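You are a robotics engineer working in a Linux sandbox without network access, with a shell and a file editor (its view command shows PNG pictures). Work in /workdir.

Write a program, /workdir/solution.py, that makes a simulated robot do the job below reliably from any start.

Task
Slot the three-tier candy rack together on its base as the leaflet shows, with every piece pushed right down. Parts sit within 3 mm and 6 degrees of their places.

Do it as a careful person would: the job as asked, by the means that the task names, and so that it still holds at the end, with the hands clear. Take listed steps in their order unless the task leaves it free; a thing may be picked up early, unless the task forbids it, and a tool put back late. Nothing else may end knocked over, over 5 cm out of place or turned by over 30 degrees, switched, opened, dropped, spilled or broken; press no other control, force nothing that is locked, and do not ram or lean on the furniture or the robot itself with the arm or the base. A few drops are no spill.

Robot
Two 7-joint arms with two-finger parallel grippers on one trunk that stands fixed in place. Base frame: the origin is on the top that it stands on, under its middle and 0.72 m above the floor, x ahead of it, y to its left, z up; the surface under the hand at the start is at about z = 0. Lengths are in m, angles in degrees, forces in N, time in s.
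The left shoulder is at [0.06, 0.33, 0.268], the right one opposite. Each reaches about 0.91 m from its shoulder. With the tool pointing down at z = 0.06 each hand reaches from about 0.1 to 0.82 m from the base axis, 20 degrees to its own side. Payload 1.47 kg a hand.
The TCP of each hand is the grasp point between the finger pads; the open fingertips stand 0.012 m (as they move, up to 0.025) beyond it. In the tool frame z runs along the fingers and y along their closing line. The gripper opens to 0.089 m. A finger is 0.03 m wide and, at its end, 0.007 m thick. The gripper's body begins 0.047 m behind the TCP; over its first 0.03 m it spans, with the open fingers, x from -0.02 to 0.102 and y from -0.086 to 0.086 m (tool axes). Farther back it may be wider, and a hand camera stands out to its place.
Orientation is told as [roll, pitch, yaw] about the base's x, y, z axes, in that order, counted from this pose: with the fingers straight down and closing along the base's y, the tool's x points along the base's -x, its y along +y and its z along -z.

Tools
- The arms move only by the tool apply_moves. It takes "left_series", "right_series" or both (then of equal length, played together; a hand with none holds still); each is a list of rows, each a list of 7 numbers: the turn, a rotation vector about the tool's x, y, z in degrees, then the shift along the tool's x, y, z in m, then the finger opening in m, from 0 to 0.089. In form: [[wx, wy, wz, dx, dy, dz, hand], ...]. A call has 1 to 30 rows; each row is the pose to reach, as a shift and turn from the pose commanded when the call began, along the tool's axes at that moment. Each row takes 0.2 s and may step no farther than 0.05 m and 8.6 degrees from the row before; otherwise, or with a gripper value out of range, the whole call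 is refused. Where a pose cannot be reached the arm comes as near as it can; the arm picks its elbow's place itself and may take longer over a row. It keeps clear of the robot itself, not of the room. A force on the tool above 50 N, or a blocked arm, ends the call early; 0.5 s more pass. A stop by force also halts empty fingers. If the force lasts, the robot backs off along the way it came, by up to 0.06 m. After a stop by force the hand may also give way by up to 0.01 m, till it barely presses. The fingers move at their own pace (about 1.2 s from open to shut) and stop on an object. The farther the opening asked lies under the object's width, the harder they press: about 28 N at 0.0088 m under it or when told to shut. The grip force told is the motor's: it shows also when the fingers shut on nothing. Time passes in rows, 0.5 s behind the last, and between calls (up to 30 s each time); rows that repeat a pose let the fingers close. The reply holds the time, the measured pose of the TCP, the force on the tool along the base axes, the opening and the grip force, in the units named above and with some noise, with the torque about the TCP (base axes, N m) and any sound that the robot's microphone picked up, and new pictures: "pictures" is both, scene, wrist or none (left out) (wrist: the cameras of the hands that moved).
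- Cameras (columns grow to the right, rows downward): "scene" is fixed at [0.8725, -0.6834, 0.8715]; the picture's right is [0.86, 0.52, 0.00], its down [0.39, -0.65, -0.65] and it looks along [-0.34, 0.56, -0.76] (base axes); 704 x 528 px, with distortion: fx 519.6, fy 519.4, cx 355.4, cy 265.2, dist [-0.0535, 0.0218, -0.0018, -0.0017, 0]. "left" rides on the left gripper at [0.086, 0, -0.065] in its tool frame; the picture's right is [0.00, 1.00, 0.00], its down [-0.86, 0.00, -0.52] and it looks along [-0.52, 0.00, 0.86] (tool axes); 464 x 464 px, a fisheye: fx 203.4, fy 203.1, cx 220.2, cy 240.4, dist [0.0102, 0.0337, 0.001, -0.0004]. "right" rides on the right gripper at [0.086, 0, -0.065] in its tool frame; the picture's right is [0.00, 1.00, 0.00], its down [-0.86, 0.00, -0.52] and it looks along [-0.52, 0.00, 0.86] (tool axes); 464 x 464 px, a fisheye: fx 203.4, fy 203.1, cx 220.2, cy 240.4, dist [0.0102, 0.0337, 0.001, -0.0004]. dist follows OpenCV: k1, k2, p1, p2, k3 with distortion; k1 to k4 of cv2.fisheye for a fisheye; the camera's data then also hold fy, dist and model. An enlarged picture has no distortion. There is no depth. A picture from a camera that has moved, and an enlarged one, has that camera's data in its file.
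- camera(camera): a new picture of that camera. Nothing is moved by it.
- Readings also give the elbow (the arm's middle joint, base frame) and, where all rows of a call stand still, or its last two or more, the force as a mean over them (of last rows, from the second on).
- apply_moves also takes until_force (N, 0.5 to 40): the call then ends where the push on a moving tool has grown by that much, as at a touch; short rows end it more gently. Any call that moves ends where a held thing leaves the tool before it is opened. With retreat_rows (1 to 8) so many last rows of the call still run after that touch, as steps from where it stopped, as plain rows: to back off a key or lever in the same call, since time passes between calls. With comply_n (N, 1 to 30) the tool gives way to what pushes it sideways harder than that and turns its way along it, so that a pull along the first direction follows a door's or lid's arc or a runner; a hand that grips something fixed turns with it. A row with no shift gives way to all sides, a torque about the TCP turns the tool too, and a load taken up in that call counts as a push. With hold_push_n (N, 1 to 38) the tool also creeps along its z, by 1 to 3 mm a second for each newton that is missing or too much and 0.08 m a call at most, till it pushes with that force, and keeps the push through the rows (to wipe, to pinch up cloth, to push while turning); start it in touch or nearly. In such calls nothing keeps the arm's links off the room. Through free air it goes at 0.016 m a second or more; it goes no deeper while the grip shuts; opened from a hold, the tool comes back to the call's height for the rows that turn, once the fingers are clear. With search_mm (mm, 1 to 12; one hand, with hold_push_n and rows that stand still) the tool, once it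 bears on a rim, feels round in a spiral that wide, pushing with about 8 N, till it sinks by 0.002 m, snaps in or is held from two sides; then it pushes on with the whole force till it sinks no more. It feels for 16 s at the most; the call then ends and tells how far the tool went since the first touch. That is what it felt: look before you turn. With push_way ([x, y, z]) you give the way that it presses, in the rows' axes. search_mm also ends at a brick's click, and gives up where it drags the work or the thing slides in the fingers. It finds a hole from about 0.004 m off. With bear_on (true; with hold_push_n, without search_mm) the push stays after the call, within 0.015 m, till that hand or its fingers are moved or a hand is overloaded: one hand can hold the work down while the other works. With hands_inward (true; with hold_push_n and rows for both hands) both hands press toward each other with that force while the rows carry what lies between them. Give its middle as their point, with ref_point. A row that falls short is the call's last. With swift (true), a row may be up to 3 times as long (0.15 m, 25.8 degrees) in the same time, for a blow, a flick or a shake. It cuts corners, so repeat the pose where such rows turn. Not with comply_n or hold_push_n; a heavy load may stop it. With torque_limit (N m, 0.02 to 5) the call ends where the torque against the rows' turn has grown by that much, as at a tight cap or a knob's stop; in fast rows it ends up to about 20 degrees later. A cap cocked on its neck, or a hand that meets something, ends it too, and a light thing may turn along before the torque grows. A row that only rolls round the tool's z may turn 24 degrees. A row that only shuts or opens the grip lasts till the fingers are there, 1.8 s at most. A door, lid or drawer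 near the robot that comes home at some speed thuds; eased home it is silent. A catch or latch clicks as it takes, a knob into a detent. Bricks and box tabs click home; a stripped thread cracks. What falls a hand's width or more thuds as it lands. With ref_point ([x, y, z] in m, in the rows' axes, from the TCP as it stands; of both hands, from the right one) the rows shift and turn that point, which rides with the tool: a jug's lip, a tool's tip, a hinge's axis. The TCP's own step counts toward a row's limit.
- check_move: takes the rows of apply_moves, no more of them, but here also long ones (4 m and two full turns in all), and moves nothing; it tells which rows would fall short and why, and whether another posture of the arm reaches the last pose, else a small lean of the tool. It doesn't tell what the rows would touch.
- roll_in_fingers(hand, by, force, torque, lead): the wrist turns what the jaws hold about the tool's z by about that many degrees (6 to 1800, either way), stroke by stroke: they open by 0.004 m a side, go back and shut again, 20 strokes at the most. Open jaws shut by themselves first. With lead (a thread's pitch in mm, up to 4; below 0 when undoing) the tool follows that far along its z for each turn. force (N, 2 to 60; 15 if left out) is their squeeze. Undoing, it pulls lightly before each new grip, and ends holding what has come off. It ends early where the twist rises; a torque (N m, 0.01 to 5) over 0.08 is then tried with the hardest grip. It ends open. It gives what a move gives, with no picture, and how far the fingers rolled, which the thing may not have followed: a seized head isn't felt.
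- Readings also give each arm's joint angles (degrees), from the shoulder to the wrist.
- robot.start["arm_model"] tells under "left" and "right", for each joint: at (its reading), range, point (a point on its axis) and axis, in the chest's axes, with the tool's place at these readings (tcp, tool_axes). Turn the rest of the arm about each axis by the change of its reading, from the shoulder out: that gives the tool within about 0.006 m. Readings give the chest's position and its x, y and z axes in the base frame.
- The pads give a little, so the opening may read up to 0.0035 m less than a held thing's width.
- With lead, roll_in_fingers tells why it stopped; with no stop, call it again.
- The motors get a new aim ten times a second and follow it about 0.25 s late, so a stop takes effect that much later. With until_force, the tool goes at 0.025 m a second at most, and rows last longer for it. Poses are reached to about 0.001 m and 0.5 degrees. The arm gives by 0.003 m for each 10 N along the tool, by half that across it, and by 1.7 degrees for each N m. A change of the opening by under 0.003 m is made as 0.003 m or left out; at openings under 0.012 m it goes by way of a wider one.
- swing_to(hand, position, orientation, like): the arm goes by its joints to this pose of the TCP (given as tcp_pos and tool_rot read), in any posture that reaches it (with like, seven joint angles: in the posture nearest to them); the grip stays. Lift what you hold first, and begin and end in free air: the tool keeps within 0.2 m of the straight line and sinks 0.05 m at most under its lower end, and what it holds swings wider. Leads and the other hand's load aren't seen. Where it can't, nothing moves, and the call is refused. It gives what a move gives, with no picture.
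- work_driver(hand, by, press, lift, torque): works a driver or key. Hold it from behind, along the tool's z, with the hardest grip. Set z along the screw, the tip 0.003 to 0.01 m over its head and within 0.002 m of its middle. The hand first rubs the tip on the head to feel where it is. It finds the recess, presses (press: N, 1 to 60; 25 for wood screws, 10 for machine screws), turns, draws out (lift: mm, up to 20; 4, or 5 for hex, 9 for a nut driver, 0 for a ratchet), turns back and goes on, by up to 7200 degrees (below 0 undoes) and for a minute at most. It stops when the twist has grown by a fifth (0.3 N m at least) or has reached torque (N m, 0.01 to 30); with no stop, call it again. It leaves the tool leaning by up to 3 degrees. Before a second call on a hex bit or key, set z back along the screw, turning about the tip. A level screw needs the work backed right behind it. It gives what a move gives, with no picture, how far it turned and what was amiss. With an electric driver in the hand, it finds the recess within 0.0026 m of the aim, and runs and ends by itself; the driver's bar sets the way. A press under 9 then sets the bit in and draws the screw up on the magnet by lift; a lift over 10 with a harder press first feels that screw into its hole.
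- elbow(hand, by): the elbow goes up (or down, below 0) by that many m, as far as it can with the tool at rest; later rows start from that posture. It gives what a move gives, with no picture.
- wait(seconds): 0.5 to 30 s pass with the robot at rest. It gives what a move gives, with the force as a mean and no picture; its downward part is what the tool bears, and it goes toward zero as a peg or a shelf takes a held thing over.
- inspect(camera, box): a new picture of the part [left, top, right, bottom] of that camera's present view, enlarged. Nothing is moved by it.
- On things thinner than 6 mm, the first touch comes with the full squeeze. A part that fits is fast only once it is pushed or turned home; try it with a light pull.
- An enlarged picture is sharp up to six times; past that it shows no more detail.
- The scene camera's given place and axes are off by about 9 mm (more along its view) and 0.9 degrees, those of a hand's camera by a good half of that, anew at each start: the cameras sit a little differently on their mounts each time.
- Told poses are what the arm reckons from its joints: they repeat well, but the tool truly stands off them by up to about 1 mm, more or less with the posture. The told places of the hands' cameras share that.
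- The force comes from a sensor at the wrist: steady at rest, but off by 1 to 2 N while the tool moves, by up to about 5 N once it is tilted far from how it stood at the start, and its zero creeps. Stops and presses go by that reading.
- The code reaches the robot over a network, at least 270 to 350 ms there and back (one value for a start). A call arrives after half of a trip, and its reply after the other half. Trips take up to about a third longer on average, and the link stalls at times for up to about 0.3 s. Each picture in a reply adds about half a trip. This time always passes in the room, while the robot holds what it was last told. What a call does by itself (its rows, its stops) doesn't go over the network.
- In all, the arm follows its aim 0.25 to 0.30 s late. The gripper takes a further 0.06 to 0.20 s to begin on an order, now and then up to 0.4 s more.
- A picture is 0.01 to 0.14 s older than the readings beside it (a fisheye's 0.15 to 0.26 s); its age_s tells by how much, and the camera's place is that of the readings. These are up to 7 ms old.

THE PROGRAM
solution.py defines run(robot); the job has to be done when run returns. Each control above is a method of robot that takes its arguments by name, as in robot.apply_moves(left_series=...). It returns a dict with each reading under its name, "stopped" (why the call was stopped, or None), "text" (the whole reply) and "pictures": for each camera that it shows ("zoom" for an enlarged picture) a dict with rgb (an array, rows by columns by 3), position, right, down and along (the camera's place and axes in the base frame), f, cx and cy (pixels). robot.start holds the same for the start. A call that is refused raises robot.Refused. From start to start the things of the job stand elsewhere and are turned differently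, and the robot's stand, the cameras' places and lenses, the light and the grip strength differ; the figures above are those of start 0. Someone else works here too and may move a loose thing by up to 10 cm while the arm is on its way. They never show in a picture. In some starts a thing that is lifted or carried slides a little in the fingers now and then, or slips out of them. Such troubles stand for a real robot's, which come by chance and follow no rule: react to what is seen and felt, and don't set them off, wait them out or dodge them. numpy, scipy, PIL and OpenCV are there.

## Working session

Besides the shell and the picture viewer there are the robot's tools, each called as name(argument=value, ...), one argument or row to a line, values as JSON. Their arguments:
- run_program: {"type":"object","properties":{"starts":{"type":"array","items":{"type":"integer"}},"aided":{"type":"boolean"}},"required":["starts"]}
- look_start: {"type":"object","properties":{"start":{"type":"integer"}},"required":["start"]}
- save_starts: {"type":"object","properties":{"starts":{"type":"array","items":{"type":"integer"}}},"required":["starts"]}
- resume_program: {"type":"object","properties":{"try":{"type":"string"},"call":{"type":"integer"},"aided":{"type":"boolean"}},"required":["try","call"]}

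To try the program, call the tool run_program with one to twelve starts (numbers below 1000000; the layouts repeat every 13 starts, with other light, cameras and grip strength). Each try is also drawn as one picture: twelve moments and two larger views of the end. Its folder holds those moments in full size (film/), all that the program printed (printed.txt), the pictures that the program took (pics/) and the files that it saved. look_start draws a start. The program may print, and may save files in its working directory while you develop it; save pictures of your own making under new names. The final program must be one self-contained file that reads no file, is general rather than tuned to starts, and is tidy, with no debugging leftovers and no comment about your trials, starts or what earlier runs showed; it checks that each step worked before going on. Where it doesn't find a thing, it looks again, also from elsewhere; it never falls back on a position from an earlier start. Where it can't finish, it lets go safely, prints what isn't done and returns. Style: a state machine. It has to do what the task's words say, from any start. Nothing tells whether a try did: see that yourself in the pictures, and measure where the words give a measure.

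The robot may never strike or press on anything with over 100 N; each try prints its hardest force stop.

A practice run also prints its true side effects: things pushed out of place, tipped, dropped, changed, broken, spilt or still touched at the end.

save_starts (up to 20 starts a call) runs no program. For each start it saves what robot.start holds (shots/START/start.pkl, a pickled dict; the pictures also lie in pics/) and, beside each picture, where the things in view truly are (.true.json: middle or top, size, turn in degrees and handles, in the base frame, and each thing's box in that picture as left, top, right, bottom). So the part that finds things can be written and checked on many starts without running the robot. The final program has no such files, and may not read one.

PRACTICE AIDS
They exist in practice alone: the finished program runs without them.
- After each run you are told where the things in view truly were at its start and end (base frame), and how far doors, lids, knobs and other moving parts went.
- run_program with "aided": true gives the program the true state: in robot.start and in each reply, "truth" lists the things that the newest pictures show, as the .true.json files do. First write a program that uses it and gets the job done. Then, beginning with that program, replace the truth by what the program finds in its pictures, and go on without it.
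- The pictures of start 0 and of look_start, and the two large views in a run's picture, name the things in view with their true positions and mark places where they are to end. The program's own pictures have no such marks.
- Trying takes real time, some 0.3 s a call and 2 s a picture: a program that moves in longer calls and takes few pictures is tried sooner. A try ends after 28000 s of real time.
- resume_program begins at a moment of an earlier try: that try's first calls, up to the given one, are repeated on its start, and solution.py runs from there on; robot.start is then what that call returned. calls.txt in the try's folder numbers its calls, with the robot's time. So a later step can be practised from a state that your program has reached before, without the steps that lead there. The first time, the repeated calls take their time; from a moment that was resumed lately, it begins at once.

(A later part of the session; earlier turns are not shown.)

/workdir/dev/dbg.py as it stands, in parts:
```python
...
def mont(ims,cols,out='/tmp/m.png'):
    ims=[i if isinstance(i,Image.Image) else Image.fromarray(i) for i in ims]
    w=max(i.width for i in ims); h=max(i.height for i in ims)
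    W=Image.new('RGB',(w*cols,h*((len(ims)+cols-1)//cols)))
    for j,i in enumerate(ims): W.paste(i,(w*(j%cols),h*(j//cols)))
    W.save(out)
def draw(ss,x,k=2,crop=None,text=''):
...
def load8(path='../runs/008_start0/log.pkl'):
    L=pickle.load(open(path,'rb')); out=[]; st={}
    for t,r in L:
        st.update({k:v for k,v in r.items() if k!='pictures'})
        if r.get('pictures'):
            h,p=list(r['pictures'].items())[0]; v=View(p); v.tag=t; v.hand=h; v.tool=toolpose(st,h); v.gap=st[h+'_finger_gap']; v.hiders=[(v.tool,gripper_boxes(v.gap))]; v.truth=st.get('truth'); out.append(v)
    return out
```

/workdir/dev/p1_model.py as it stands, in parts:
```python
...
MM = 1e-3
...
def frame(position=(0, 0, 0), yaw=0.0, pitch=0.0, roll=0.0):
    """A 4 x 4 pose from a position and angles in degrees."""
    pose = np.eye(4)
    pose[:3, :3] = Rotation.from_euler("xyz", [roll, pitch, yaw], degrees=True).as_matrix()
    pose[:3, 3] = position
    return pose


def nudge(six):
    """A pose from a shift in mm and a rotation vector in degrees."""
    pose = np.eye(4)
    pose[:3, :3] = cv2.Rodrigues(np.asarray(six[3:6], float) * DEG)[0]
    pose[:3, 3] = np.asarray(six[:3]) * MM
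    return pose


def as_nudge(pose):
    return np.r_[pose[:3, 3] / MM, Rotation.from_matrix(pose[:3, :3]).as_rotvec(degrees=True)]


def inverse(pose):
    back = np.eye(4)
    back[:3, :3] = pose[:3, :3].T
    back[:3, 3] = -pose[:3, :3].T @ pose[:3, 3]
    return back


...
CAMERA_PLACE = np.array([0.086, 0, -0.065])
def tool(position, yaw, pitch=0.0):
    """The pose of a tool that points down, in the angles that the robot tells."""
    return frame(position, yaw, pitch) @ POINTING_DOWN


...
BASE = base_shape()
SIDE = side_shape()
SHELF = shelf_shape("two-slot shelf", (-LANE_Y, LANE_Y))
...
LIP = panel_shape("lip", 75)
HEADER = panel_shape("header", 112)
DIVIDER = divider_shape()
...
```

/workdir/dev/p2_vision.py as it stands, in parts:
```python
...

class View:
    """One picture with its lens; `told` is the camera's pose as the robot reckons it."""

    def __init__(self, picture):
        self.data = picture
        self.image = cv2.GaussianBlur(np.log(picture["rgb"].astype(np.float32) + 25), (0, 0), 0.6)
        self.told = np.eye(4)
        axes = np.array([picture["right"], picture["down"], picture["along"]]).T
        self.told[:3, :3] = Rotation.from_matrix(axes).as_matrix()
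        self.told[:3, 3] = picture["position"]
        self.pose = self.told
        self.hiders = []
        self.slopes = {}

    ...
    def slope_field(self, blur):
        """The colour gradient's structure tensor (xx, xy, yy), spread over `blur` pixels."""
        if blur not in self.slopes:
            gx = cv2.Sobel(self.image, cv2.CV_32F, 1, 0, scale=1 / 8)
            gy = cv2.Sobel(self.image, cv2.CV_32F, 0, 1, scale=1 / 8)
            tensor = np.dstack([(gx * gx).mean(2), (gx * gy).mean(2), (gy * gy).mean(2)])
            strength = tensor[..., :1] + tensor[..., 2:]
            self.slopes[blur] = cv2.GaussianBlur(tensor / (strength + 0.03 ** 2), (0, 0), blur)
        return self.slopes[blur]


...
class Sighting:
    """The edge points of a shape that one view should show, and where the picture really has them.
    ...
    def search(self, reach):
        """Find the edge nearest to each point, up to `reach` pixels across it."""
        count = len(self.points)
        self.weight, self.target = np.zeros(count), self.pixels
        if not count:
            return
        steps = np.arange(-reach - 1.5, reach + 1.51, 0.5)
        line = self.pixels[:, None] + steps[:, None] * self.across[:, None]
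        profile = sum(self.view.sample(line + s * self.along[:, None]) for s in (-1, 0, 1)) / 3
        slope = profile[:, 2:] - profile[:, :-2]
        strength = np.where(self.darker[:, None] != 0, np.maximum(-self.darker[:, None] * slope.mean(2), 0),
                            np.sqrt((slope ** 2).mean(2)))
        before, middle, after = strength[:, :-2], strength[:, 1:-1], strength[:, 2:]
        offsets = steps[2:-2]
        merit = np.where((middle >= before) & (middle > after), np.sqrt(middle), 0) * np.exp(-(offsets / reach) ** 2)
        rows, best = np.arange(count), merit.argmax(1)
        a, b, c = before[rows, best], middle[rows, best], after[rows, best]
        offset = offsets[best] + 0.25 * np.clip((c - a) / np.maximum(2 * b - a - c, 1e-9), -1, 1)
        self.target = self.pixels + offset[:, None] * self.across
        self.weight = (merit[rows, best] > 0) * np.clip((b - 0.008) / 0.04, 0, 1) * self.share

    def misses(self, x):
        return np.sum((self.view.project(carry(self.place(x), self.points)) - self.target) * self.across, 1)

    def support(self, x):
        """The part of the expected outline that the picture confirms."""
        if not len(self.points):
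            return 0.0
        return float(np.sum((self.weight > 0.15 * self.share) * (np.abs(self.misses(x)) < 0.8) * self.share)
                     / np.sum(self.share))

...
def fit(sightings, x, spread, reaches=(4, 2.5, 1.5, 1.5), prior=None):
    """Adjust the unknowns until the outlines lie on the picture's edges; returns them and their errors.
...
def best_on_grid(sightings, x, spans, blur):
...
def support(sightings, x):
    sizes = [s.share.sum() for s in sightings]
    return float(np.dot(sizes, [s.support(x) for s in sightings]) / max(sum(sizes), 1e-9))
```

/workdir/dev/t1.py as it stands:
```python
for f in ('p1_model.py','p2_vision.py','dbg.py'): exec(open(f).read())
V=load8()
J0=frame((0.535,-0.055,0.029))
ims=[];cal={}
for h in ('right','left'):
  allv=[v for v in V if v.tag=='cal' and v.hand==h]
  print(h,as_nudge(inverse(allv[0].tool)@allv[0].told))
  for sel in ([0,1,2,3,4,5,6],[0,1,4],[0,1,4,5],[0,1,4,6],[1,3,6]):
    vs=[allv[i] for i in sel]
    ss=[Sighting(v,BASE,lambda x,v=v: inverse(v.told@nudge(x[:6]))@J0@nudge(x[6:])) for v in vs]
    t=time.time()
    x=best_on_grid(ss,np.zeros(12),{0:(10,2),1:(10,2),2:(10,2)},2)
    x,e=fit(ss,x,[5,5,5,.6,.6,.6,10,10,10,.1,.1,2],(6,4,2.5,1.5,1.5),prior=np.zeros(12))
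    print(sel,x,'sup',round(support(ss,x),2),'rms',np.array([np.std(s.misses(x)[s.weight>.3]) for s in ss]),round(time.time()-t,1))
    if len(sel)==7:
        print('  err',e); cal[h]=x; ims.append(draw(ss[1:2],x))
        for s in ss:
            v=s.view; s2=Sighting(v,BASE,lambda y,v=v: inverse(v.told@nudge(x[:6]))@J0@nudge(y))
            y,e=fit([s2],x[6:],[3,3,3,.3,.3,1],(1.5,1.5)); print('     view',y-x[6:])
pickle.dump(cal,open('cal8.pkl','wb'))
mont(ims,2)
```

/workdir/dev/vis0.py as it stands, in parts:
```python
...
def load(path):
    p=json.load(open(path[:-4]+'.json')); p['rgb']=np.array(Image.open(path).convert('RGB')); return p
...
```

View /workdir/start0/pics/000_scene.png

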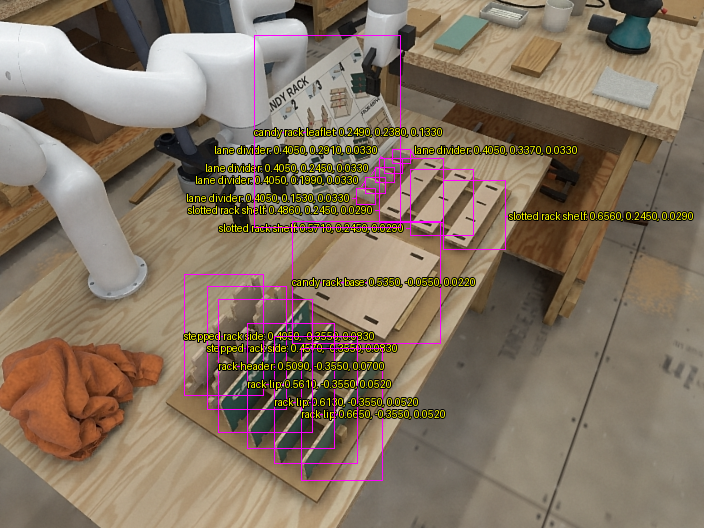

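```bash
cd /workdir; ls runs/008_start0 runs/008_start0/pics | head -150; ls shots/0 shots/0/pics; cat mont.py; python -c "
import json
print(json.dumps(json.load(open('shots/1/pics/000_scene.true.json')))[:3500])"
```

```text
runs/008_start0:
calls.txt
film
film.png
log.pkl
pics
printed.txt
solution.py

runs/008_start0/pics:
000_left.json
000_left.png
000_right.json
000_right.png
000_scene.json
000_scene.png
005_right.json
005_right.png
008_right.json
008_right.png
010_right.json
010_right.png
013_right.json
013_right.png
015_right.json
015_right.png
018_right.json
018_right.png
020_right.json
020_right.png
023_right.json
023_right.png
026_left.json
026_left.png
029_left.json
029_left.png
031_left.json
031_left.png
034_left.json
034_left.png
036_left.json
036_left.png
039_left.json
039_left.png
041_left.json
041_left.png
044_left.json
044_left.png
049_right.json
049_right.png
054_right.json
054_right.png
058_right.json
058_right.png
064_right.json
064_right.png
078_right.json
078_right.png
086_right.json
086_right.png
095_right.json
095_right.png
098_right.json
098_right.png
104_right.json
104_right.png
116_right.json
116_right.png
125_left.json
125_left.png
133_left.json
133_left.png
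138_left.json
138_left.png
144_left.json
144_left.png
155_left.json
155_left.png
163_left.json
163_left.png
171_left.json
171_left.png
175_left.json
175_left.png
181_left.json
181_left.png
193_left.json
193_left.png
201_left.json
201_left.png
207_left.json
207_left.png
212_left.json
212_left.png
215_left.json
215_left.png
227_left.json
227_left.png
236_right.json
236_right.png
240_right.json
240_right.png
244_right.json
244_right.png
249_right.json
249_right.png
256_right.json
256_right.png
267_right.json
267_right.png
275_right.json
275_right.png
283_right.json
283_right.png
286_right.json
286_right.png
291_right.json
291_right.png
295_right.json
295_right.png
303_right.json
303_right.png
310_right.json
310_right.png
317_right.json
317_right.png
320_right.json
320_right.png
325_right.json
325_right.png
331_right.json
331_right.png
340_right.json
340_right.png
348_right.json
348_right.png
355_right.json
355_right.png
358_right.json
358_right.png
363_right.json
363_right.png
373_right.json
373_right.png
379_left.json
379_left.png
387_left.json
387_left.png
391_left.json
391_left.png
shots/0:
pics
start.pkl

shots/0/pics:
000_left.json
000_left.png
000_left.true.json
000_right.json
000_right.png
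000_right.true.json
000_scene.json
000_scene.png
000_scene.true.json
import sys
from PIL import Image
out=sys.argv[1]; cols=int(sys.argv[2]); fs=sys.argv[3:]
ims=[Image.open(f).convert('RGB') for f in fs]
w=max(i.width for i in ims); h=max(i.height for i in ims)
W=Image.new('RGB',(w*cols,h*((len(ims)+cols-1)//cols)))
for j,i in enumerate(ims): W.paste(i,(w*(j%cols),h*(j//cols)))
W.save(out)
{"time_s": 0.0, "things": [{"name": "stepped rack side", "centre": [0.214, -0.15, 0.083], "size": [0.216, 0.009, 0.138], "yaw": 45.0, "tilt": 0, "foot_top_z": [0.014, 0.152], "box": [260, 147, 304, 206]}, {"name": "stepped rack side", "centre": [0.177, -0.113, 0.083], "size": [0.216, 0.009, 0.138], "yaw": 45.0, "tilt": 0, "foot_top_z": [0.014, 0.152], "box": [280, 140, 322, 199]}, {"name": "slotted rack shelf", "centre": [0.779, 0.134, 0.029], "size": [0.24, 0.055, 0.009], "yaw": 45.0, "tilt": 0, "foot_top_z": [0.024, 0.033], "box": [298, 332, 400, 445]}, {"name": "slotted rack shelf", "centre": [0.658, 0.254, 0.029], "size": [0.24, 0.055, 0.009], "yaw": 45.0, "tilt": 0, "foot_top_z": [0.024, 0.033], "box": [372, 295, 476, 394]}, {"name": "slotted rack shelf", "centre": [0.718, 0.194, 0.029], "size": [0.24, 0.055, 0.009], "yaw": 45.0, "tilt": 0, "foot_top_z": [0.024, 0.033], "box": [336, 313, 439, 418]}, {"name": "rack lip", "centre": [0.361, -0.297, 0.052], "size": [0.24, 0.006, 0.075], "yaw": 45.0, "tilt": 0, "foot_top_z": [0.014, 0.089], "box": [182, 170, 229, 244]}, {"name": "rack lip", "centre": [0.324, -0.26, 0.052], "size": [0.24, 0.006, 0.075], "yaw": 45.0, "tilt": 0, "foot_top_z": [0.014, 0.089], "box": [202, 163, 249, 236]}, {"name": "rack lip", "centre": [0.287, -0.223, 0.052], "size": [0.24, 0.006, 0.075], "yaw": 45.0, "tilt": 0, "foot_top_z": [0.014, 0.089], "box": [221,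 157, 269, 228]}, {"name": "rack header", "centre": [0.25, -0.187, 0.07], "size": [0.24, 0.006, 0.112], "yaw": 45.0, "tilt": 0, "foot_top_z": [0.014, 0.126], "box": [236, 138, 288, 220]}, {"name": "lane divider", "centre": [0.536, 0.246, 0.033], "size": [0.052, 0.006, 0.034], "yaw": 135.0, "tilt": 0, "foot_top_z": [0.016, 0.05], "box": [412, 282, 434, 301]}, {"name": "lane divider", "centre": [0.569, 0.279, 0.033], "size": [0.052, 0.006, 0.034], "yaw": 135.0, "tilt": 0, "foot_top_z": [0.016, 0.05], "box": [426, 296, 449, 316]}, {"name": "lane divider", "centre": [0.601, 0.311, 0.033], "size": [0.052, 0.006, 0.034], "yaw": 135.0, "tilt": 0, "foot_top_z": [0.016, 0.05], "box": [442, 310, 464, 330]}, {"name": "lane divider", "centre": [0.634, 0.344, 0.033], "size": [0.052, 0.006, 0.034], "yaw": 135.0, "tilt": 0, "foot_top_z": [0.016, 0.05], "box": [457, 325, 481, 346]}, {"name": "lane divider", "centre": [0.666, 0.376, 0.033], "size": [0.052, 0.006, 0.034], "yaw": 135.0, "tilt": 0, "foot_top_z": [0.016, 0.05], "box": [474, 340, 499, 362]}, {"name": "candy rack base", "centre": [0.481, 0.007, 0.022], "size": [0.25, 0.22, 0.015], "yaw": 45.0, "tilt": 0, "foot_top_z": [0.014, 0.029], "box": [245, 215, 390, 323]}, {"name": "rack jig board", "centre": [0.481, 0.007, 0.023], "size": [0.88, 0.33, 0.046], "yaw": 45.0, "tilt": 0, "foot_top_z": [0.0, 0.046], "box": [174, 171, 516, 465]}]}
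```

```bash
cd /workdir/dev; cat > t4.py <<'E'
for f in ('p1_model.py','p2_vision.py','dbg.py'): exec(open(f).read())
V=load8()
for i,v in enumerate(V): print(i,v.tag,v.hand[0],np.round(v.tool[:3,3]*1000),end=' | ')
mont([V[i].data['rgb'] for i in (16,17,18,19,20,26,27,28,29,30,31,34)],4)
E
python t4.py
```

```text
0 cal r [536. -55. 160.] | 1 cal r [535. -55. 160.] | 2 cal r [535. -55. 160.] | 3 cal r [535. -55. 159.] | 4 cal r [535. -54. 160.] | 5 cal r [496. -55. 241.] | 6 cal r [454. -55. 160.] | 7 over r [ 534. -306.  299.] | 8 cal l [535. -54. 160.] | 9 cal l [535. -56. 160.] | 10 cal l [534. -55. 159.] | 11 cal l [535. -55. 160.] | 12 cal l [535. -55. 160.] | 13 cal l [496. -55. 239.] | 14 cal l [455. -55. 160.] | 15 over l [534. 195. 301.] | 16 look side r [ 405. -355.  190.] | 17 gripped side r [ 405. -355.  112.] | 18 high side r [536.  45. 261.] | 19 hover side r [535.  44. 142.] | 20 placed side r [536.  44. 195.] | 21 look side r [ 457. -355.  189.] | 22 gripped side r [ 457. -354.  112.] | 23 high side r [ 536. -154.  260.] | 24 hover side r [ 535. -155.  142.] | 25 placed side r [ 535. -154.  201.] | 26 !look shelf l [486. 245. 100.] | 27 gripped shelf l [486. 246.  39.] | 28 high shelf l [597. -55. 198.] | 29 hover shelf l [598. -55. 132.] | 30 placed shelf l [597. -55. 196.] | 31 !look shelf l [571. 245. 100.] | 32 gripped shelf l [571. 245.  38.] | 33 high shelf l [535. -56. 199.] | 34 hover shelf l [535. -56. 157.] | 35 placed shelf l [534. -55. 195.] | 36 !look shelf l [656. 245. 100.] | 37 gripped shelf l [656. 245.  38.] | 38 high shelf l [473. -55. 199.] | 39 hover shelf l [473. -55. 182.] | 40 placed shelf l [472. -54. 195.] | 41 look lip r [ 666. -355.  181.] | 42 gripped lip r [ 665. -355.   98.] | 43 high lip r [629. -54. 260.] | 44 hover0 lip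 r [630. -55. 184.] | 45 hover lip r [628. -55. 162.] | 46 placed lip r [628. -56. 172.] | 47 look lip r [ 612. -355.  180.] | 48 gripped lip r [ 613. -356.   98.] | 49 high lip r [568. -54. 260.] | 50 hover0 lip r [569. -55. 210.] | 51 hover lip r [566. -55. 187.] | 52 placed lip r [566. -56. 200.] | 53 look lip r [ 561. -356.  179.] | 54 gripped lip r [ 561. -355.   98.] | 55 high lip r [506. -54. 261.] | 56 hover0 lip r [507. -55. 234.] | 57 hover lip r [504. -55. 212.] | 58 placed lip r [504. -56. 221.] | 59 look header r [ 509. -355.  180.] | 60 gripped header r [ 509. -355.  123.] | 61 high header r [442. -54. 284.] | 62 hover0 header r [440. -55. 258.] | 63 placed header r [441. -56. 282.] | 64 look divider l [405. 153. 105.] | 65 gripped divider l [404. 153.  54.] | 66 high divider l [596. -89. 231.] | 67 hover divider l [596. -88. 141.] | 68 placed divider l [597. -86. 159.] | 69 look divider l [405. 199. 106.] | 70 gripped divider l [404. 199.  54.] | 71 high divider l [596. -21. 230.] | 72 hover divider l [597. -22. 141.] | 73 placed divider l [596. -21. 168.] | 74 look divider l [406. 246. 105.] | 75 gripped divider l [405. 245.  54.] | 76 high divider l [535. -88. 230.] | 77 hover divider l [535. -88. 166.] | 78 placed divider l [534. -86. 179.] | 79 look divider l [406. 291. 106.] | 80 gripped divider l [405. 291.  54.] | 81 high divider l [534. -22. 230.] | 82 hover divider l [535. -21. 166.] | 83 placed divider l [534. -18. 180.] | 84 look divider l [405. 337. 105.] | 85 gripped divider l [405. 337.  54.] | 86 high divider l [472. -55. 231.] | 87 hover divider l [473. -55. 191.] | 88 placed divider l [473. -50. 206.] | 89 final l [555. -54. 299.] | 
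```

View /tmp/m.png

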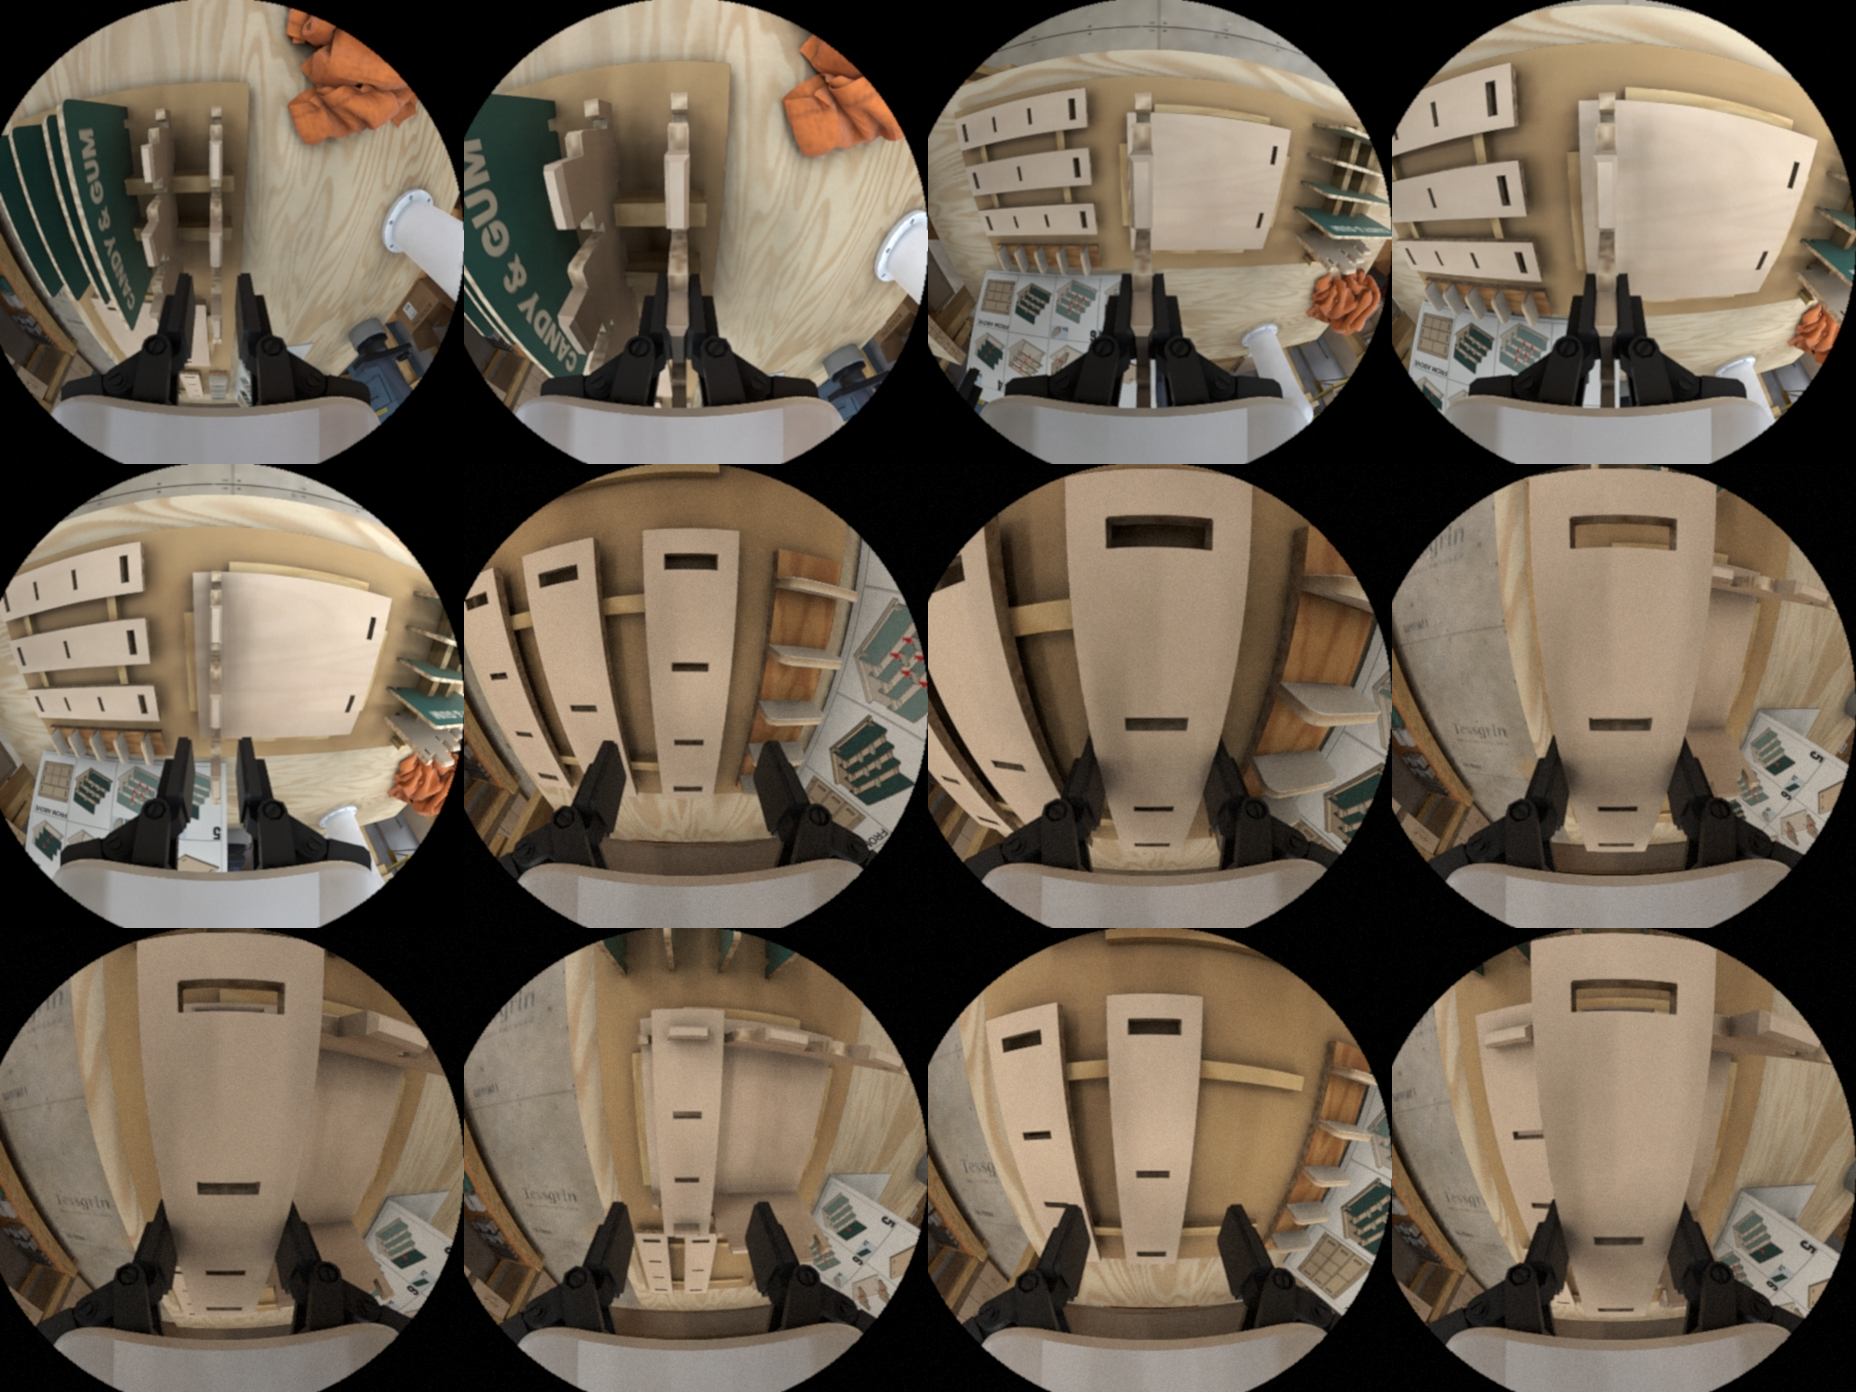

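```bash
cd /workdir/dev; python - <<'E'
s=open('p2_vision.py').read()
s=s.replace('''        self.image = cv2.GaussianBlur(np.log(picture["rgb"].astype(np.float32) + 25), (0, 0), 0.6)
''','''        self.image = cv2.GaussianBlur((picture["rgb"].astype(np.float32) / 255) ** 2, (0, 0), 0.6)
''')
s=s.replace('''            gx = cv2.Sobel(self.image, cv2.CV_32F, 1, 0, scale=1 / 8)
            gy = cv2.Sobel(self.image, cv2.CV_32F, 0, 1, scale=1 / 8)
''','''            level = np.log(self.image + DARK_LEVEL) / 2
            gx = cv2.Sobel(level, cv2.CV_32F, 1, 0, scale=1 / 8)
            gy = cv2.Sobel(level, cv2.CV_32F, 0, 1, scale=1 / 8)
''')
s=s.replace('''        self.weight = (merit[rows, best] > 0) * np.clip((b - 0.008) / 0.04, 0, 1) * self.share
''','''        contrast = b / (profile[rows, best + 2].mean(1) + DARK_LEVEL) / 2
        self.weight = (merit[rows, best] > 0) * np.clip((contrast - 0.008) / 0.04, 0, 1) * self.share
''')
s=s.replace('''        merit = np.where((middle >= before) & (middle > after), np.sqrt(middle), 0) * np.exp(-(offsets / reach) ** 2)
        rows, best = np.arange(count), merit.argmax(1)
''','''        contrast = middle / (profile[:, 2:-2].mean(2) + DARK_LEVEL) / 2
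        merit = np.where((middle >= before) & (middle > after), np.sqrt(contrast), 0) * np.exp(-(offsets / reach) ** 2)
        rows, best = np.arange(count), merit.argmax(1)
''')
s=s.replace('''        contrast = b / (profile[rows, best + 2].mean(1) + DARK_LEVEL) / 2
        self.weight = (merit[rows, best] > 0) * np.clip((contrast - 0.008) / 0.04, 0, 1) * self.share
''','''        self.weight = (merit[rows, best] > 0) * np.clip((contrast[rows, best] - 0.008) / 0.04, 0, 1) * self.share
''')
s=s.replace('''class View:''','''DARK_LEVEL = 0.03


class View:''')
open('p2_vision.py','w').write(s)
E
python t1.py | grep -v "     view"
cat > t5.py <<'E'
for f in ('p1_model.py','p2_vision.py','dbg.py'): exec(open(f).read())
V=load8(); cal=pickle.load(open('cal8.pkl','rb'))
J0=frame((0.535,-0.055,0.029))
for v in V: v.pose=v.told@nudge(cal[v.hand][:6]); v.J=J0@nudge(cal[v.hand][6:])
def P(u,v,z,yaw): return frame((u*MM,v*MM,z*MM),yaw)
tests=[(16,SIDE,P(-130,-300,-1,-90)),(16,SIDE,P(-78,-300,-1,-90)),(17,SIDE,P(-130,-300,-1,-90)),(17,SIDE,P(-78,-300,-1,-90)),(20,SIDE,P(0,100,0,0)),(25,SIDE,P(0,100,0,0)),(25,SIDE,P(0,-100,0,0)),
 (26,SHELF,P(-49,300,4,90)),(27,SHELF,P(-49,300,4,90)),(30,SHELF,P(62,0,59,90)),(29,SIDE,P(0,-100,0,0)),(28,SIDE,P(0,-100,0,0))]
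if len(sys.argv)>1: tests=[(41,LIP,P(130,-300,-15,90)),(41,LIP,P(78,-300,-15,90)),(42,LIP,P(130,-300,-15,90)),(46,LIP,P(93,0,0,90)),(59,HEADER,P(-26,-300,-15,90)),(60,HEADER,P(-26,-300,-15,90)),(63,HEADER,P(-93,0,75,90)),
 (64,DIVIDER,P(-130,208,-5,0)),(64,DIVIDER,P(-130,254,-5,0)),(65,DIVIDER,P(-130,208,-5,0)),(68,DIVIDER,P(62,-33.3,59,0)),(67,SHELF,P(62,0,59,90))]
ims=[]
for i,sh,p in tests:
    v=V[i]; s=Sighting(v,sh,lambda x: inverse(v.pose)@v.J@p@nudge(x))
    x,e=fit([s],np.zeros(6),[3,3,3,2,2,2],(4,2.5,1.5,1.5))
    print(i,v.tag,sh.name,x,'err',e,'n',len(s.points),'sup',round(support([s],x),2))
    ims.append(draw([s],x,k=2,text='%d %s'%(i,v.tag)).resize((620,620)))
mont(ims,3)
E
python t5.py
```

```text
right [ 85.6    0.46 -64.4  -24.43 -24.38  87.61]
[0, 1, 2, 3, 4, 5, 6] [ 2.75 -2.15  2.23 -0.19  0.43  0.36 -0.26 -1.39 -0.2  -0.05  0.04 -0.5 ] sup 0.99 rms [0.25 0.33 0.2  0.16 0.26 0.2  0.17] 1.3
  err [0.3  0.21 0.22 0.03 0.09 0.1  0.05 0.04 0.26 0.04 0.04 0.12]
[0, 1, 4] [ 3.03 -1.31  0.44 -0.24  0.4   0.23 -0.36 -1.37  1.9  -0.05  0.03 -0.39] sup 0.97 rms [0.23 0.33 0.26] 0.5
[0, 1, 4, 5] [ 3.4  -1.23  0.36 -0.24  0.27  0.45 -0.33 -1.37  1.95 -0.06  0.04 -0.65] sup 0.98 rms [0.24 0.33 0.27 0.19] 0.6
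[0, 1, 4, 6] [ 2.55 -2.1   1.95 -0.21  0.57 -0.09 -0.34 -1.37  0.11 -0.05  0.05 -0.02] sup 0.98 rms [0.23 0.33 0.26 0.16] 0.6
[1, 3, 6] [ 2.43 -2.15  2.22 -0.18  0.57  0.02 -0.2  -1.39 -0.26 -0.06  0.07 -0.14] sup 0.98 rms [0.32 0.19 0.16] 0.5
left [ 86.58   0.47 -64.9  -24.41 -24.39  87.64]
[0, 1, 2, 3, 4, 5, 6] [-2.53  1.59  7.13 -0.09 -0.21 -0.03  0.33 -0.7   0.25 -0.05  0.01 -0.11] sup 0.99 rms [0.23 0.21 0.25 0.21 0.2  0.19 0.2 ] 1.3
  err [0.29 0.21 0.23 0.03 0.09 0.1  0.05 0.04 0.26 0.04 0.04 0.12]
[0, 1, 4] [-2.29  2.72  5.   -0.12 -0.25 -0.06  0.32 -0.66  2.8  -0.05  0.01 -0.11] sup 1.0 rms [0.22 0.21 0.2 ] 0.5
[0, 1, 4, 5] [-2.45  2.72  5.06 -0.11 -0.19 -0.15  0.32 -0.66  2.71 -0.05  0.01 -0.  ] sup 1.0 rms [0.21 0.21 0.2  0.2 ] 0.6
[0, 1, 4, 6] [-2.12  1.65  6.98 -0.08 -0.32  0.09  0.32 -0.65  0.44 -0.06  0.01 -0.26] sup 1.0 rms [0.22 0.21 0.2  0.2 ] 0.6
[1, 3, 6] [-2.02  1.65  7.03 -0.08 -0.41  0.29  0.37 -0.66  0.31 -0.04  0.02 -0.47] sup 1.0 rms [0.21 0.21 0.19] 0.5
16 look side side [ 0.3   2.54 -0.31  0.2   0.37  0.06] err [0.33 0.43 0.33 0.27 0.23 0.14] n 396 sup 0.7
16 look side side [-0.02  2.44  0.71  2.03  0.89 -0.01] err [0.27 0.22 0.48 0.14 0.28 0.16] n 449 sup 0.38
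17 gripped side side [ 0.78 -0.47  0.36 -0.81 -0.03 -0.31] err [0.17 0.96 0.18 0.59 0.19 0.29] n 243 sup 0.34
17 gripped side side [0.59 2.37 0.36 0.8  0.15 0.14] err [0.11 0.15 0.19 0.12 0.13 0.09] n 423 sup 0.58
20 placed side side [-0.69  0.83 -0.    0.23  0.51  0.07] err [0.25 0.47 0.25 0.3  0.19 0.16] n 399 sup 0.64
25 placed side side [ 1.74 -0.26  0.63 -0.4  -0.34 -0.08] err [0.22 0.31 0.24 0.21 0.15 0.18] n 639 sup 0.7
25 placed side side [ 1.52  0.73  0.44  0.21  0.2  -0.08] err [0.25 0.4  0.29 0.26 0.21 0.14] n 401 sup 0.62
26 !look shelf two-slot shelf [-0.15  0.33  0.3  -0.07 -0.04 -0.06] err [0.07 0.09 0.12 0.73 0.1  0.05] n 316 sup 0.95
27 gripped shelf two-slot shelf [ 0.19  0.66  0.44 -0.23 -0.   -0.09] err [0.05 0.09 0.06 0.41 0.05 0.04] n 291 sup 0.89
30 placed shelf two-slot shelf [ 0.27 -0.33 -0.8  -0.28  0.16  0.1 ] err [0.13 0.1  0.24 0.84 0.15 0.06] n 316 sup 0.76
29 hover shelf side [ 0.98 -0.19  0.47 -0.29 -0.55  0.06] err [0.53 0.29 0.38 0.21 0.41 0.11] n 270 sup 0.31
28 high shelf side [-0.17  0.43 -0.33  0.32 -0.37 -0.26] err [0.47 0.48 0.58 0.3  0.53 0.2 ] n 398 sup 0.3
```

View /tmp/m.png

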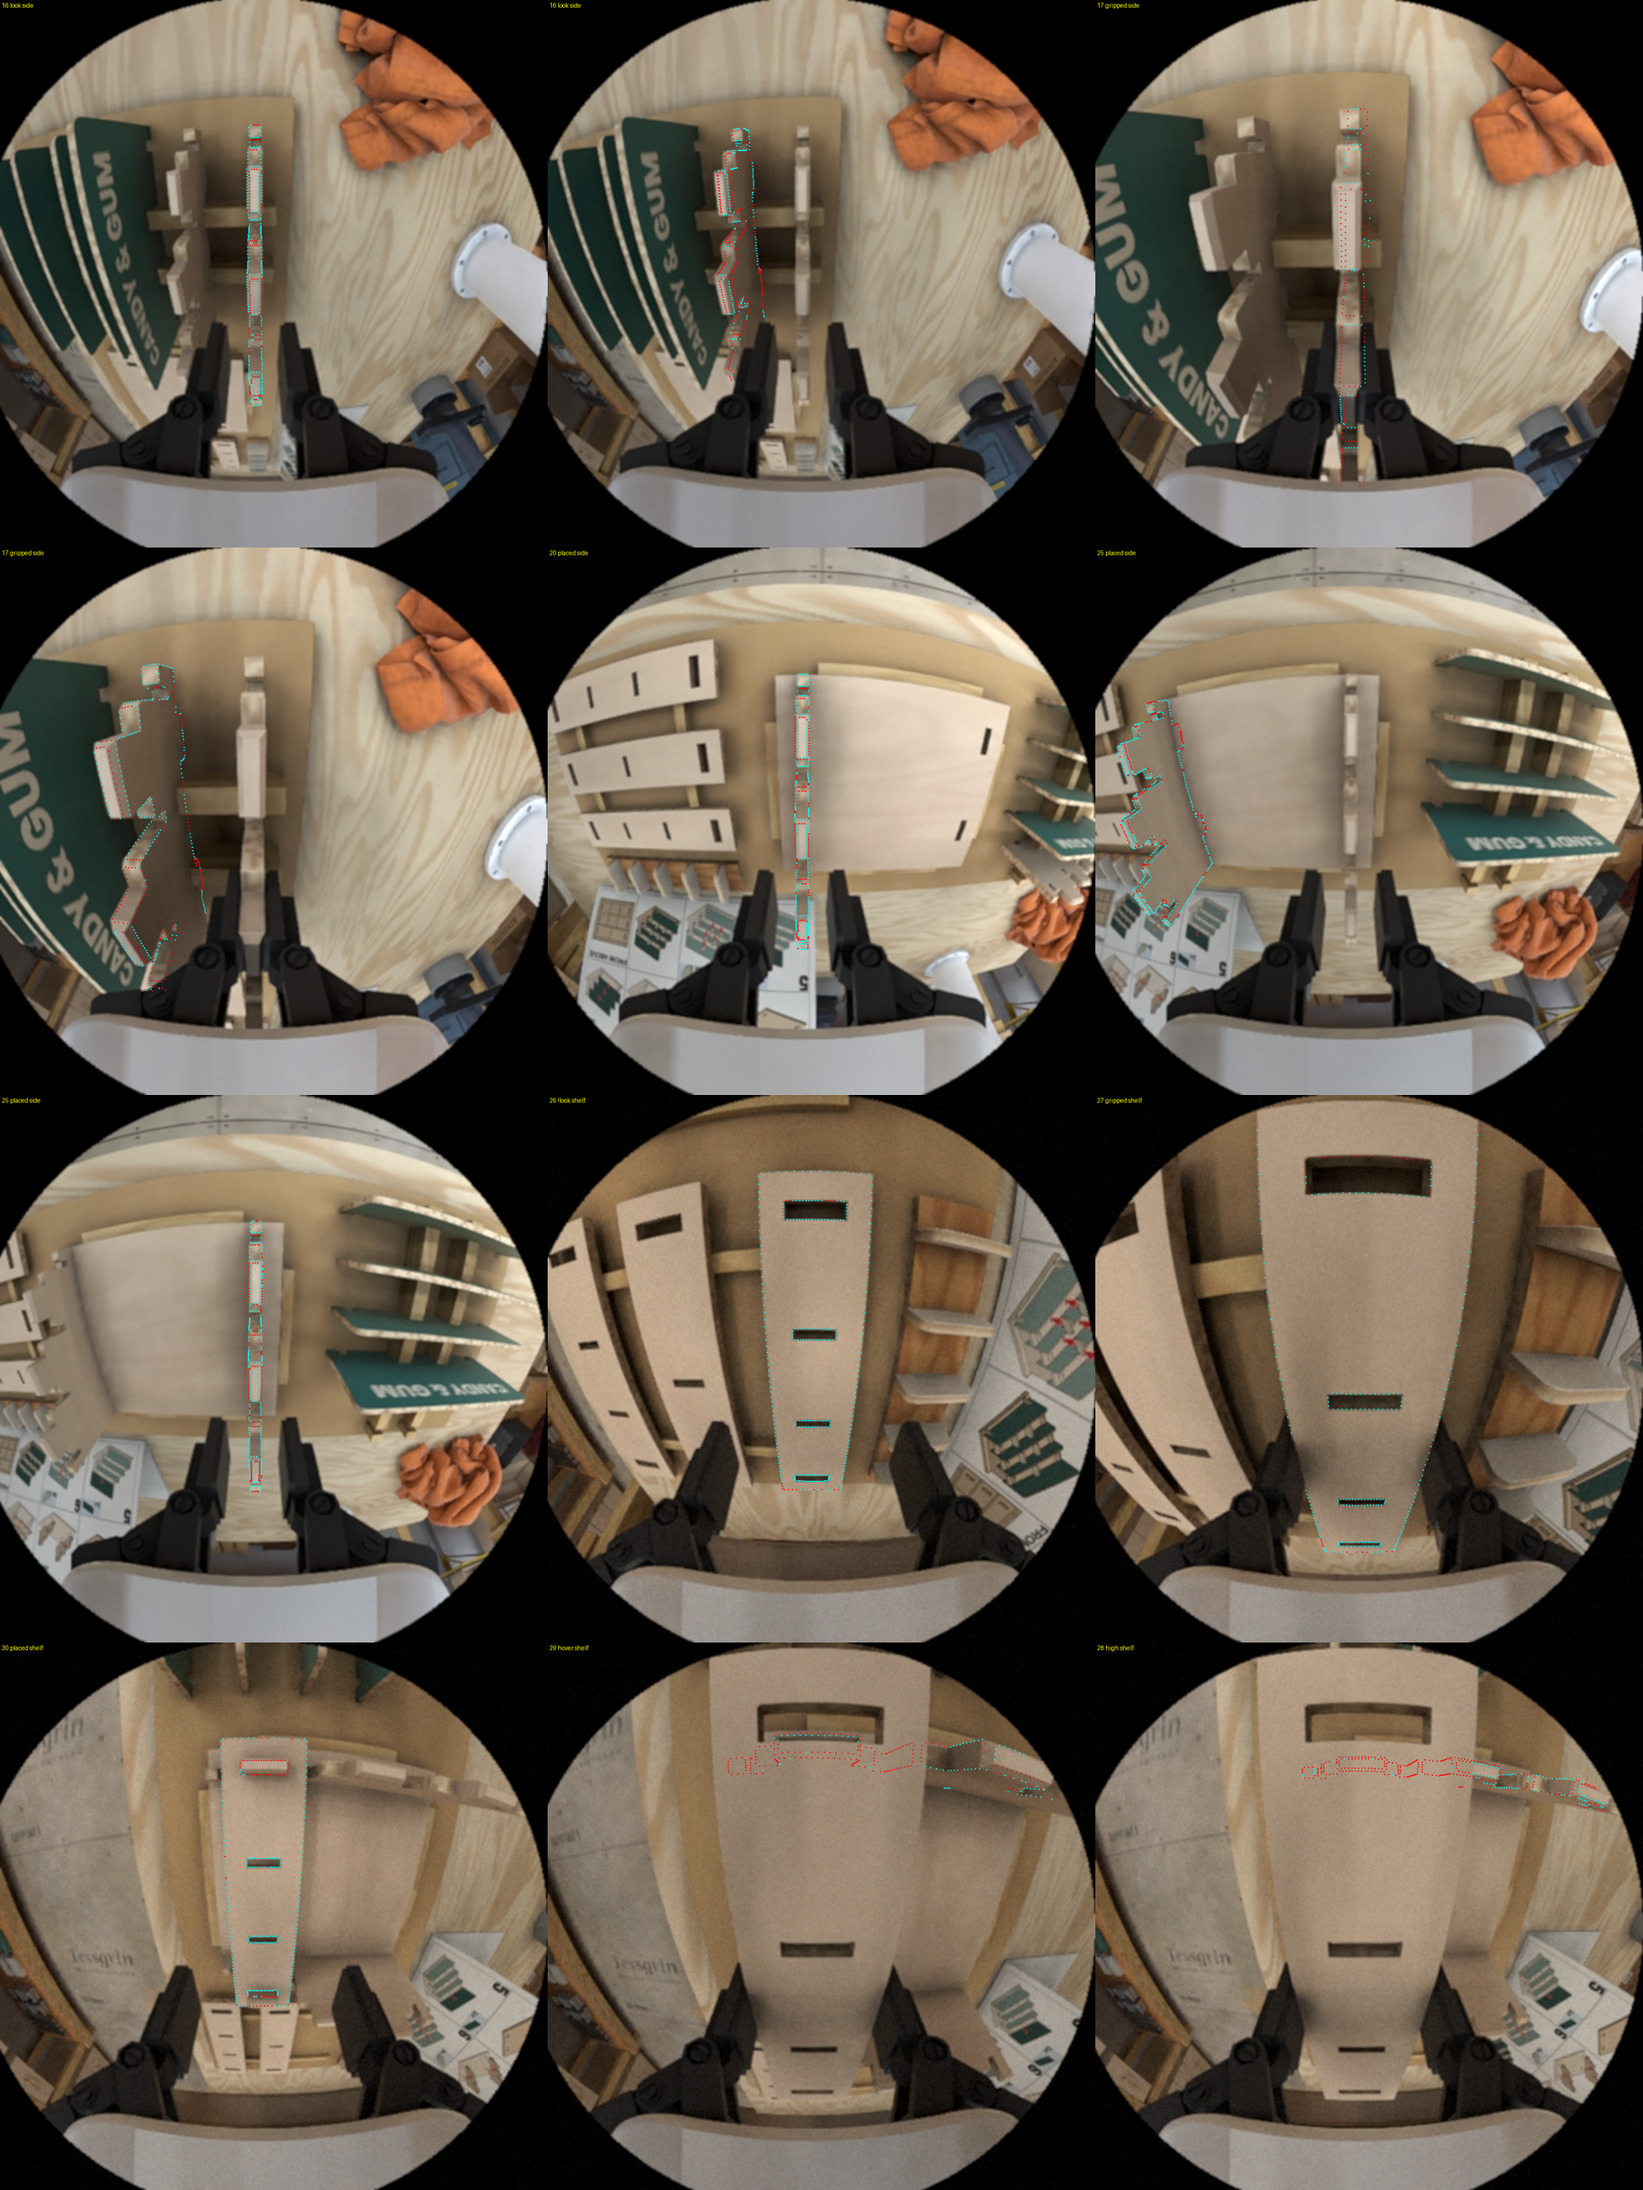

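```bash
cd /workdir/dev; cat > t6.py <<'E'
for f in ('p1_model.py','p2_vision.py','dbg.py'): exec(open(f).read())
V=load8()
J0=frame((0.535,-0.055,0.029))
MOUNT=np.eye(4); a=np.radians(31.2)
MOUNT[:3,:3]=np.array([[0,1,0],[-np.cos(a),0,-np.sin(a)],[-np.sin(a),0,np.cos(a)]]).T; MOUNT[:3,3]=CAMERA_PLACE
cal={}
for h in ('right','left'):
    vs=[v for v in V if v.hand==h]
    rel=np.array([as_nudge(inverse(v.tool@MOUNT)@v.told) for v in vs]); print(h,'rot rel',rel[:,3:].mean(0),rel[:,3:].std(0))
    off=np.array([v.told[:3,3]-(v.tool@MOUNT)[:3,3] for v in vs])*1000; print(' off',off.mean(0),off.std(0))
    for v in vs: v.told[:3,3]-=np.median(off,0)/1000
    allv=[v for v in vs if v.tag in('cal','over')]
    for sel in ([0,1,2,3,4,5,6],[1,3,6,7],[0,1,6,7],[0,1,2,3,4,5,6,7]):
        ws=[allv[i] for i in sel]
        ss=[Sighting(v,BASE,lambda x,v=v: inverse(v.told@nudge(x[:6]))@J0@nudge(x[6:])) for v in ws]
        x=best_on_grid(ss,np.zeros(12),{0:(10,2),1:(10,2),2:(10,2)},2)
        x,e=fit(ss,x,[5,5,5,.6,.6,.6,10,10,10,.1,.1,2],(6,4,2.5,1.5,1.5),prior=np.zeros(12))
        print(sel,x,'sup',round(support(ss,x),2),'rms',np.array([np.std(s.misses(x)[s.weight>.3]) for s in ss]))
    print('  err',e)
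    cal[h]=(x,np.median(off,0)/1000)
pickle.dump(cal,open('cal8.pkl','wb'))
E
python t6.py; python -c "
import pickle
L=pickle.load(open('../runs/008_start0/log.pkl','rb'))
for t,r in L:
    if r.get('pictures'):
        print(r.keys()); p=list(r['pictures'].values())[0]; print({k:v for k,v in p.items() if k!='rgb'}); print(r['text'][:600]); break
print(L[3][1].keys()); print(L[3][1]['text'][:1500])
"
```

```text
right rot rel [0.08 0.01 0.06] [0.06 0.04 0.05]
 off [-0.3 -0.6 -0.7] [0.22 0.32 0.26]
[0, 1, 2, 3, 4, 5, 6] [ 2.75 -2.15  2.23 -0.19  0.43  0.37  0.05 -0.85  0.45 -0.05  0.03 -0.5 ] sup 0.99 rms [0.25 0.33 0.2  0.17 0.26 0.19 0.17]
[1, 3, 6, 7] [ 2.08 -2.12  2.22 -0.17  0.68 -0.12  0.1  -0.83  0.39 -0.07  0.05  0.03] sup 0.98 rms [0.33 0.16 0.17 0.21]
[0, 1, 6, 7] [ 2.37 -1.88  1.55 -0.18  0.66 -0.18 -0.04 -0.96  1.23 -0.07  0.02  0.09] sup 0.98 rms [0.28 0.32 0.17 0.22]
[0, 1, 2, 3, 4, 5, 6, 7] [ 1.99 -2.3   2.23 -0.22  0.68  0.03  0.08 -0.82  0.42 -0.07  0.05 -0.09] sup 0.99 rms [0.26 0.33 0.19 0.16 0.26 0.22 0.17 0.22]
  err [0.15 0.19 0.23 0.03 0.03 0.05 0.05 0.04 0.26 0.03 0.04 0.05]
left rot rel [0.06 0.01 0.06] [0.05 0.04 0.04]
 off [ 0.62 -0.66 -0.35] [0.23 0.24 0.24]
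[0, 1, 2, 3, 4, 5, 6] [-2.52  1.6   7.12 -0.09 -0.21 -0.03 -0.28 -0.04  0.55 -0.05  0.01 -0.11] sup 0.99 rms [0.23 0.21 0.25 0.21 0.2  0.19 0.2 ]
[1, 3, 6, 7] [-2.41  1.44  7.1  -0.12 -0.23 -0.1  -0.24 -0.04  0.5   0.01  0.03 -0.04] sup 1.0 rms [0.21 0.19 0.2  0.2 ]
[0, 1, 6, 7] [-2.28  1.48  7.12 -0.13 -0.25 -0.11 -0.35  0.02  0.57  0.    0.01 -0.04] sup 1.0 rms [0.23 0.21 0.2  0.21]
[0, 1, 2, 3, 4, 5, 6, 7] [-2.52  1.49  7.14 -0.11 -0.2  -0.1  -0.29 -0.06  0.52 -0.02  0.02 -0.04] sup 0.99 rms [0.22 0.21 0.25 0.21 0.2  0.19 0.2  0.2 ]
  err [0.17 0.2  0.23 0.03 0.04 0.03 0.05 0.04 0.27 0.03 0.04 0.04]
dict_keys(['stopped', 'text', 'taken', 'truth', 'pictures'])
{'position': array([ 0.6214, -0.0553,  0.2249]), 'right': array([ 0.0014, -1.    ,  0.0024]), 'down': array([-8.559e-01,  1.000e-04,  5.172e-01]), 'along': array([-0.5172, -0.0027, -0.8559]), 'f': 203.4, 'cx': 220.2, 'cy': 240.4, 'fy': 203.1, 'dist': array([ 0.0102,  0.0337,  0.001 , -0.0004]), 'model': 'fisheye', 'age_s': 0.246}
taken
dict_keys(['stopped', 'text', 'taken', 'truth', 'pictures'])
taken
```

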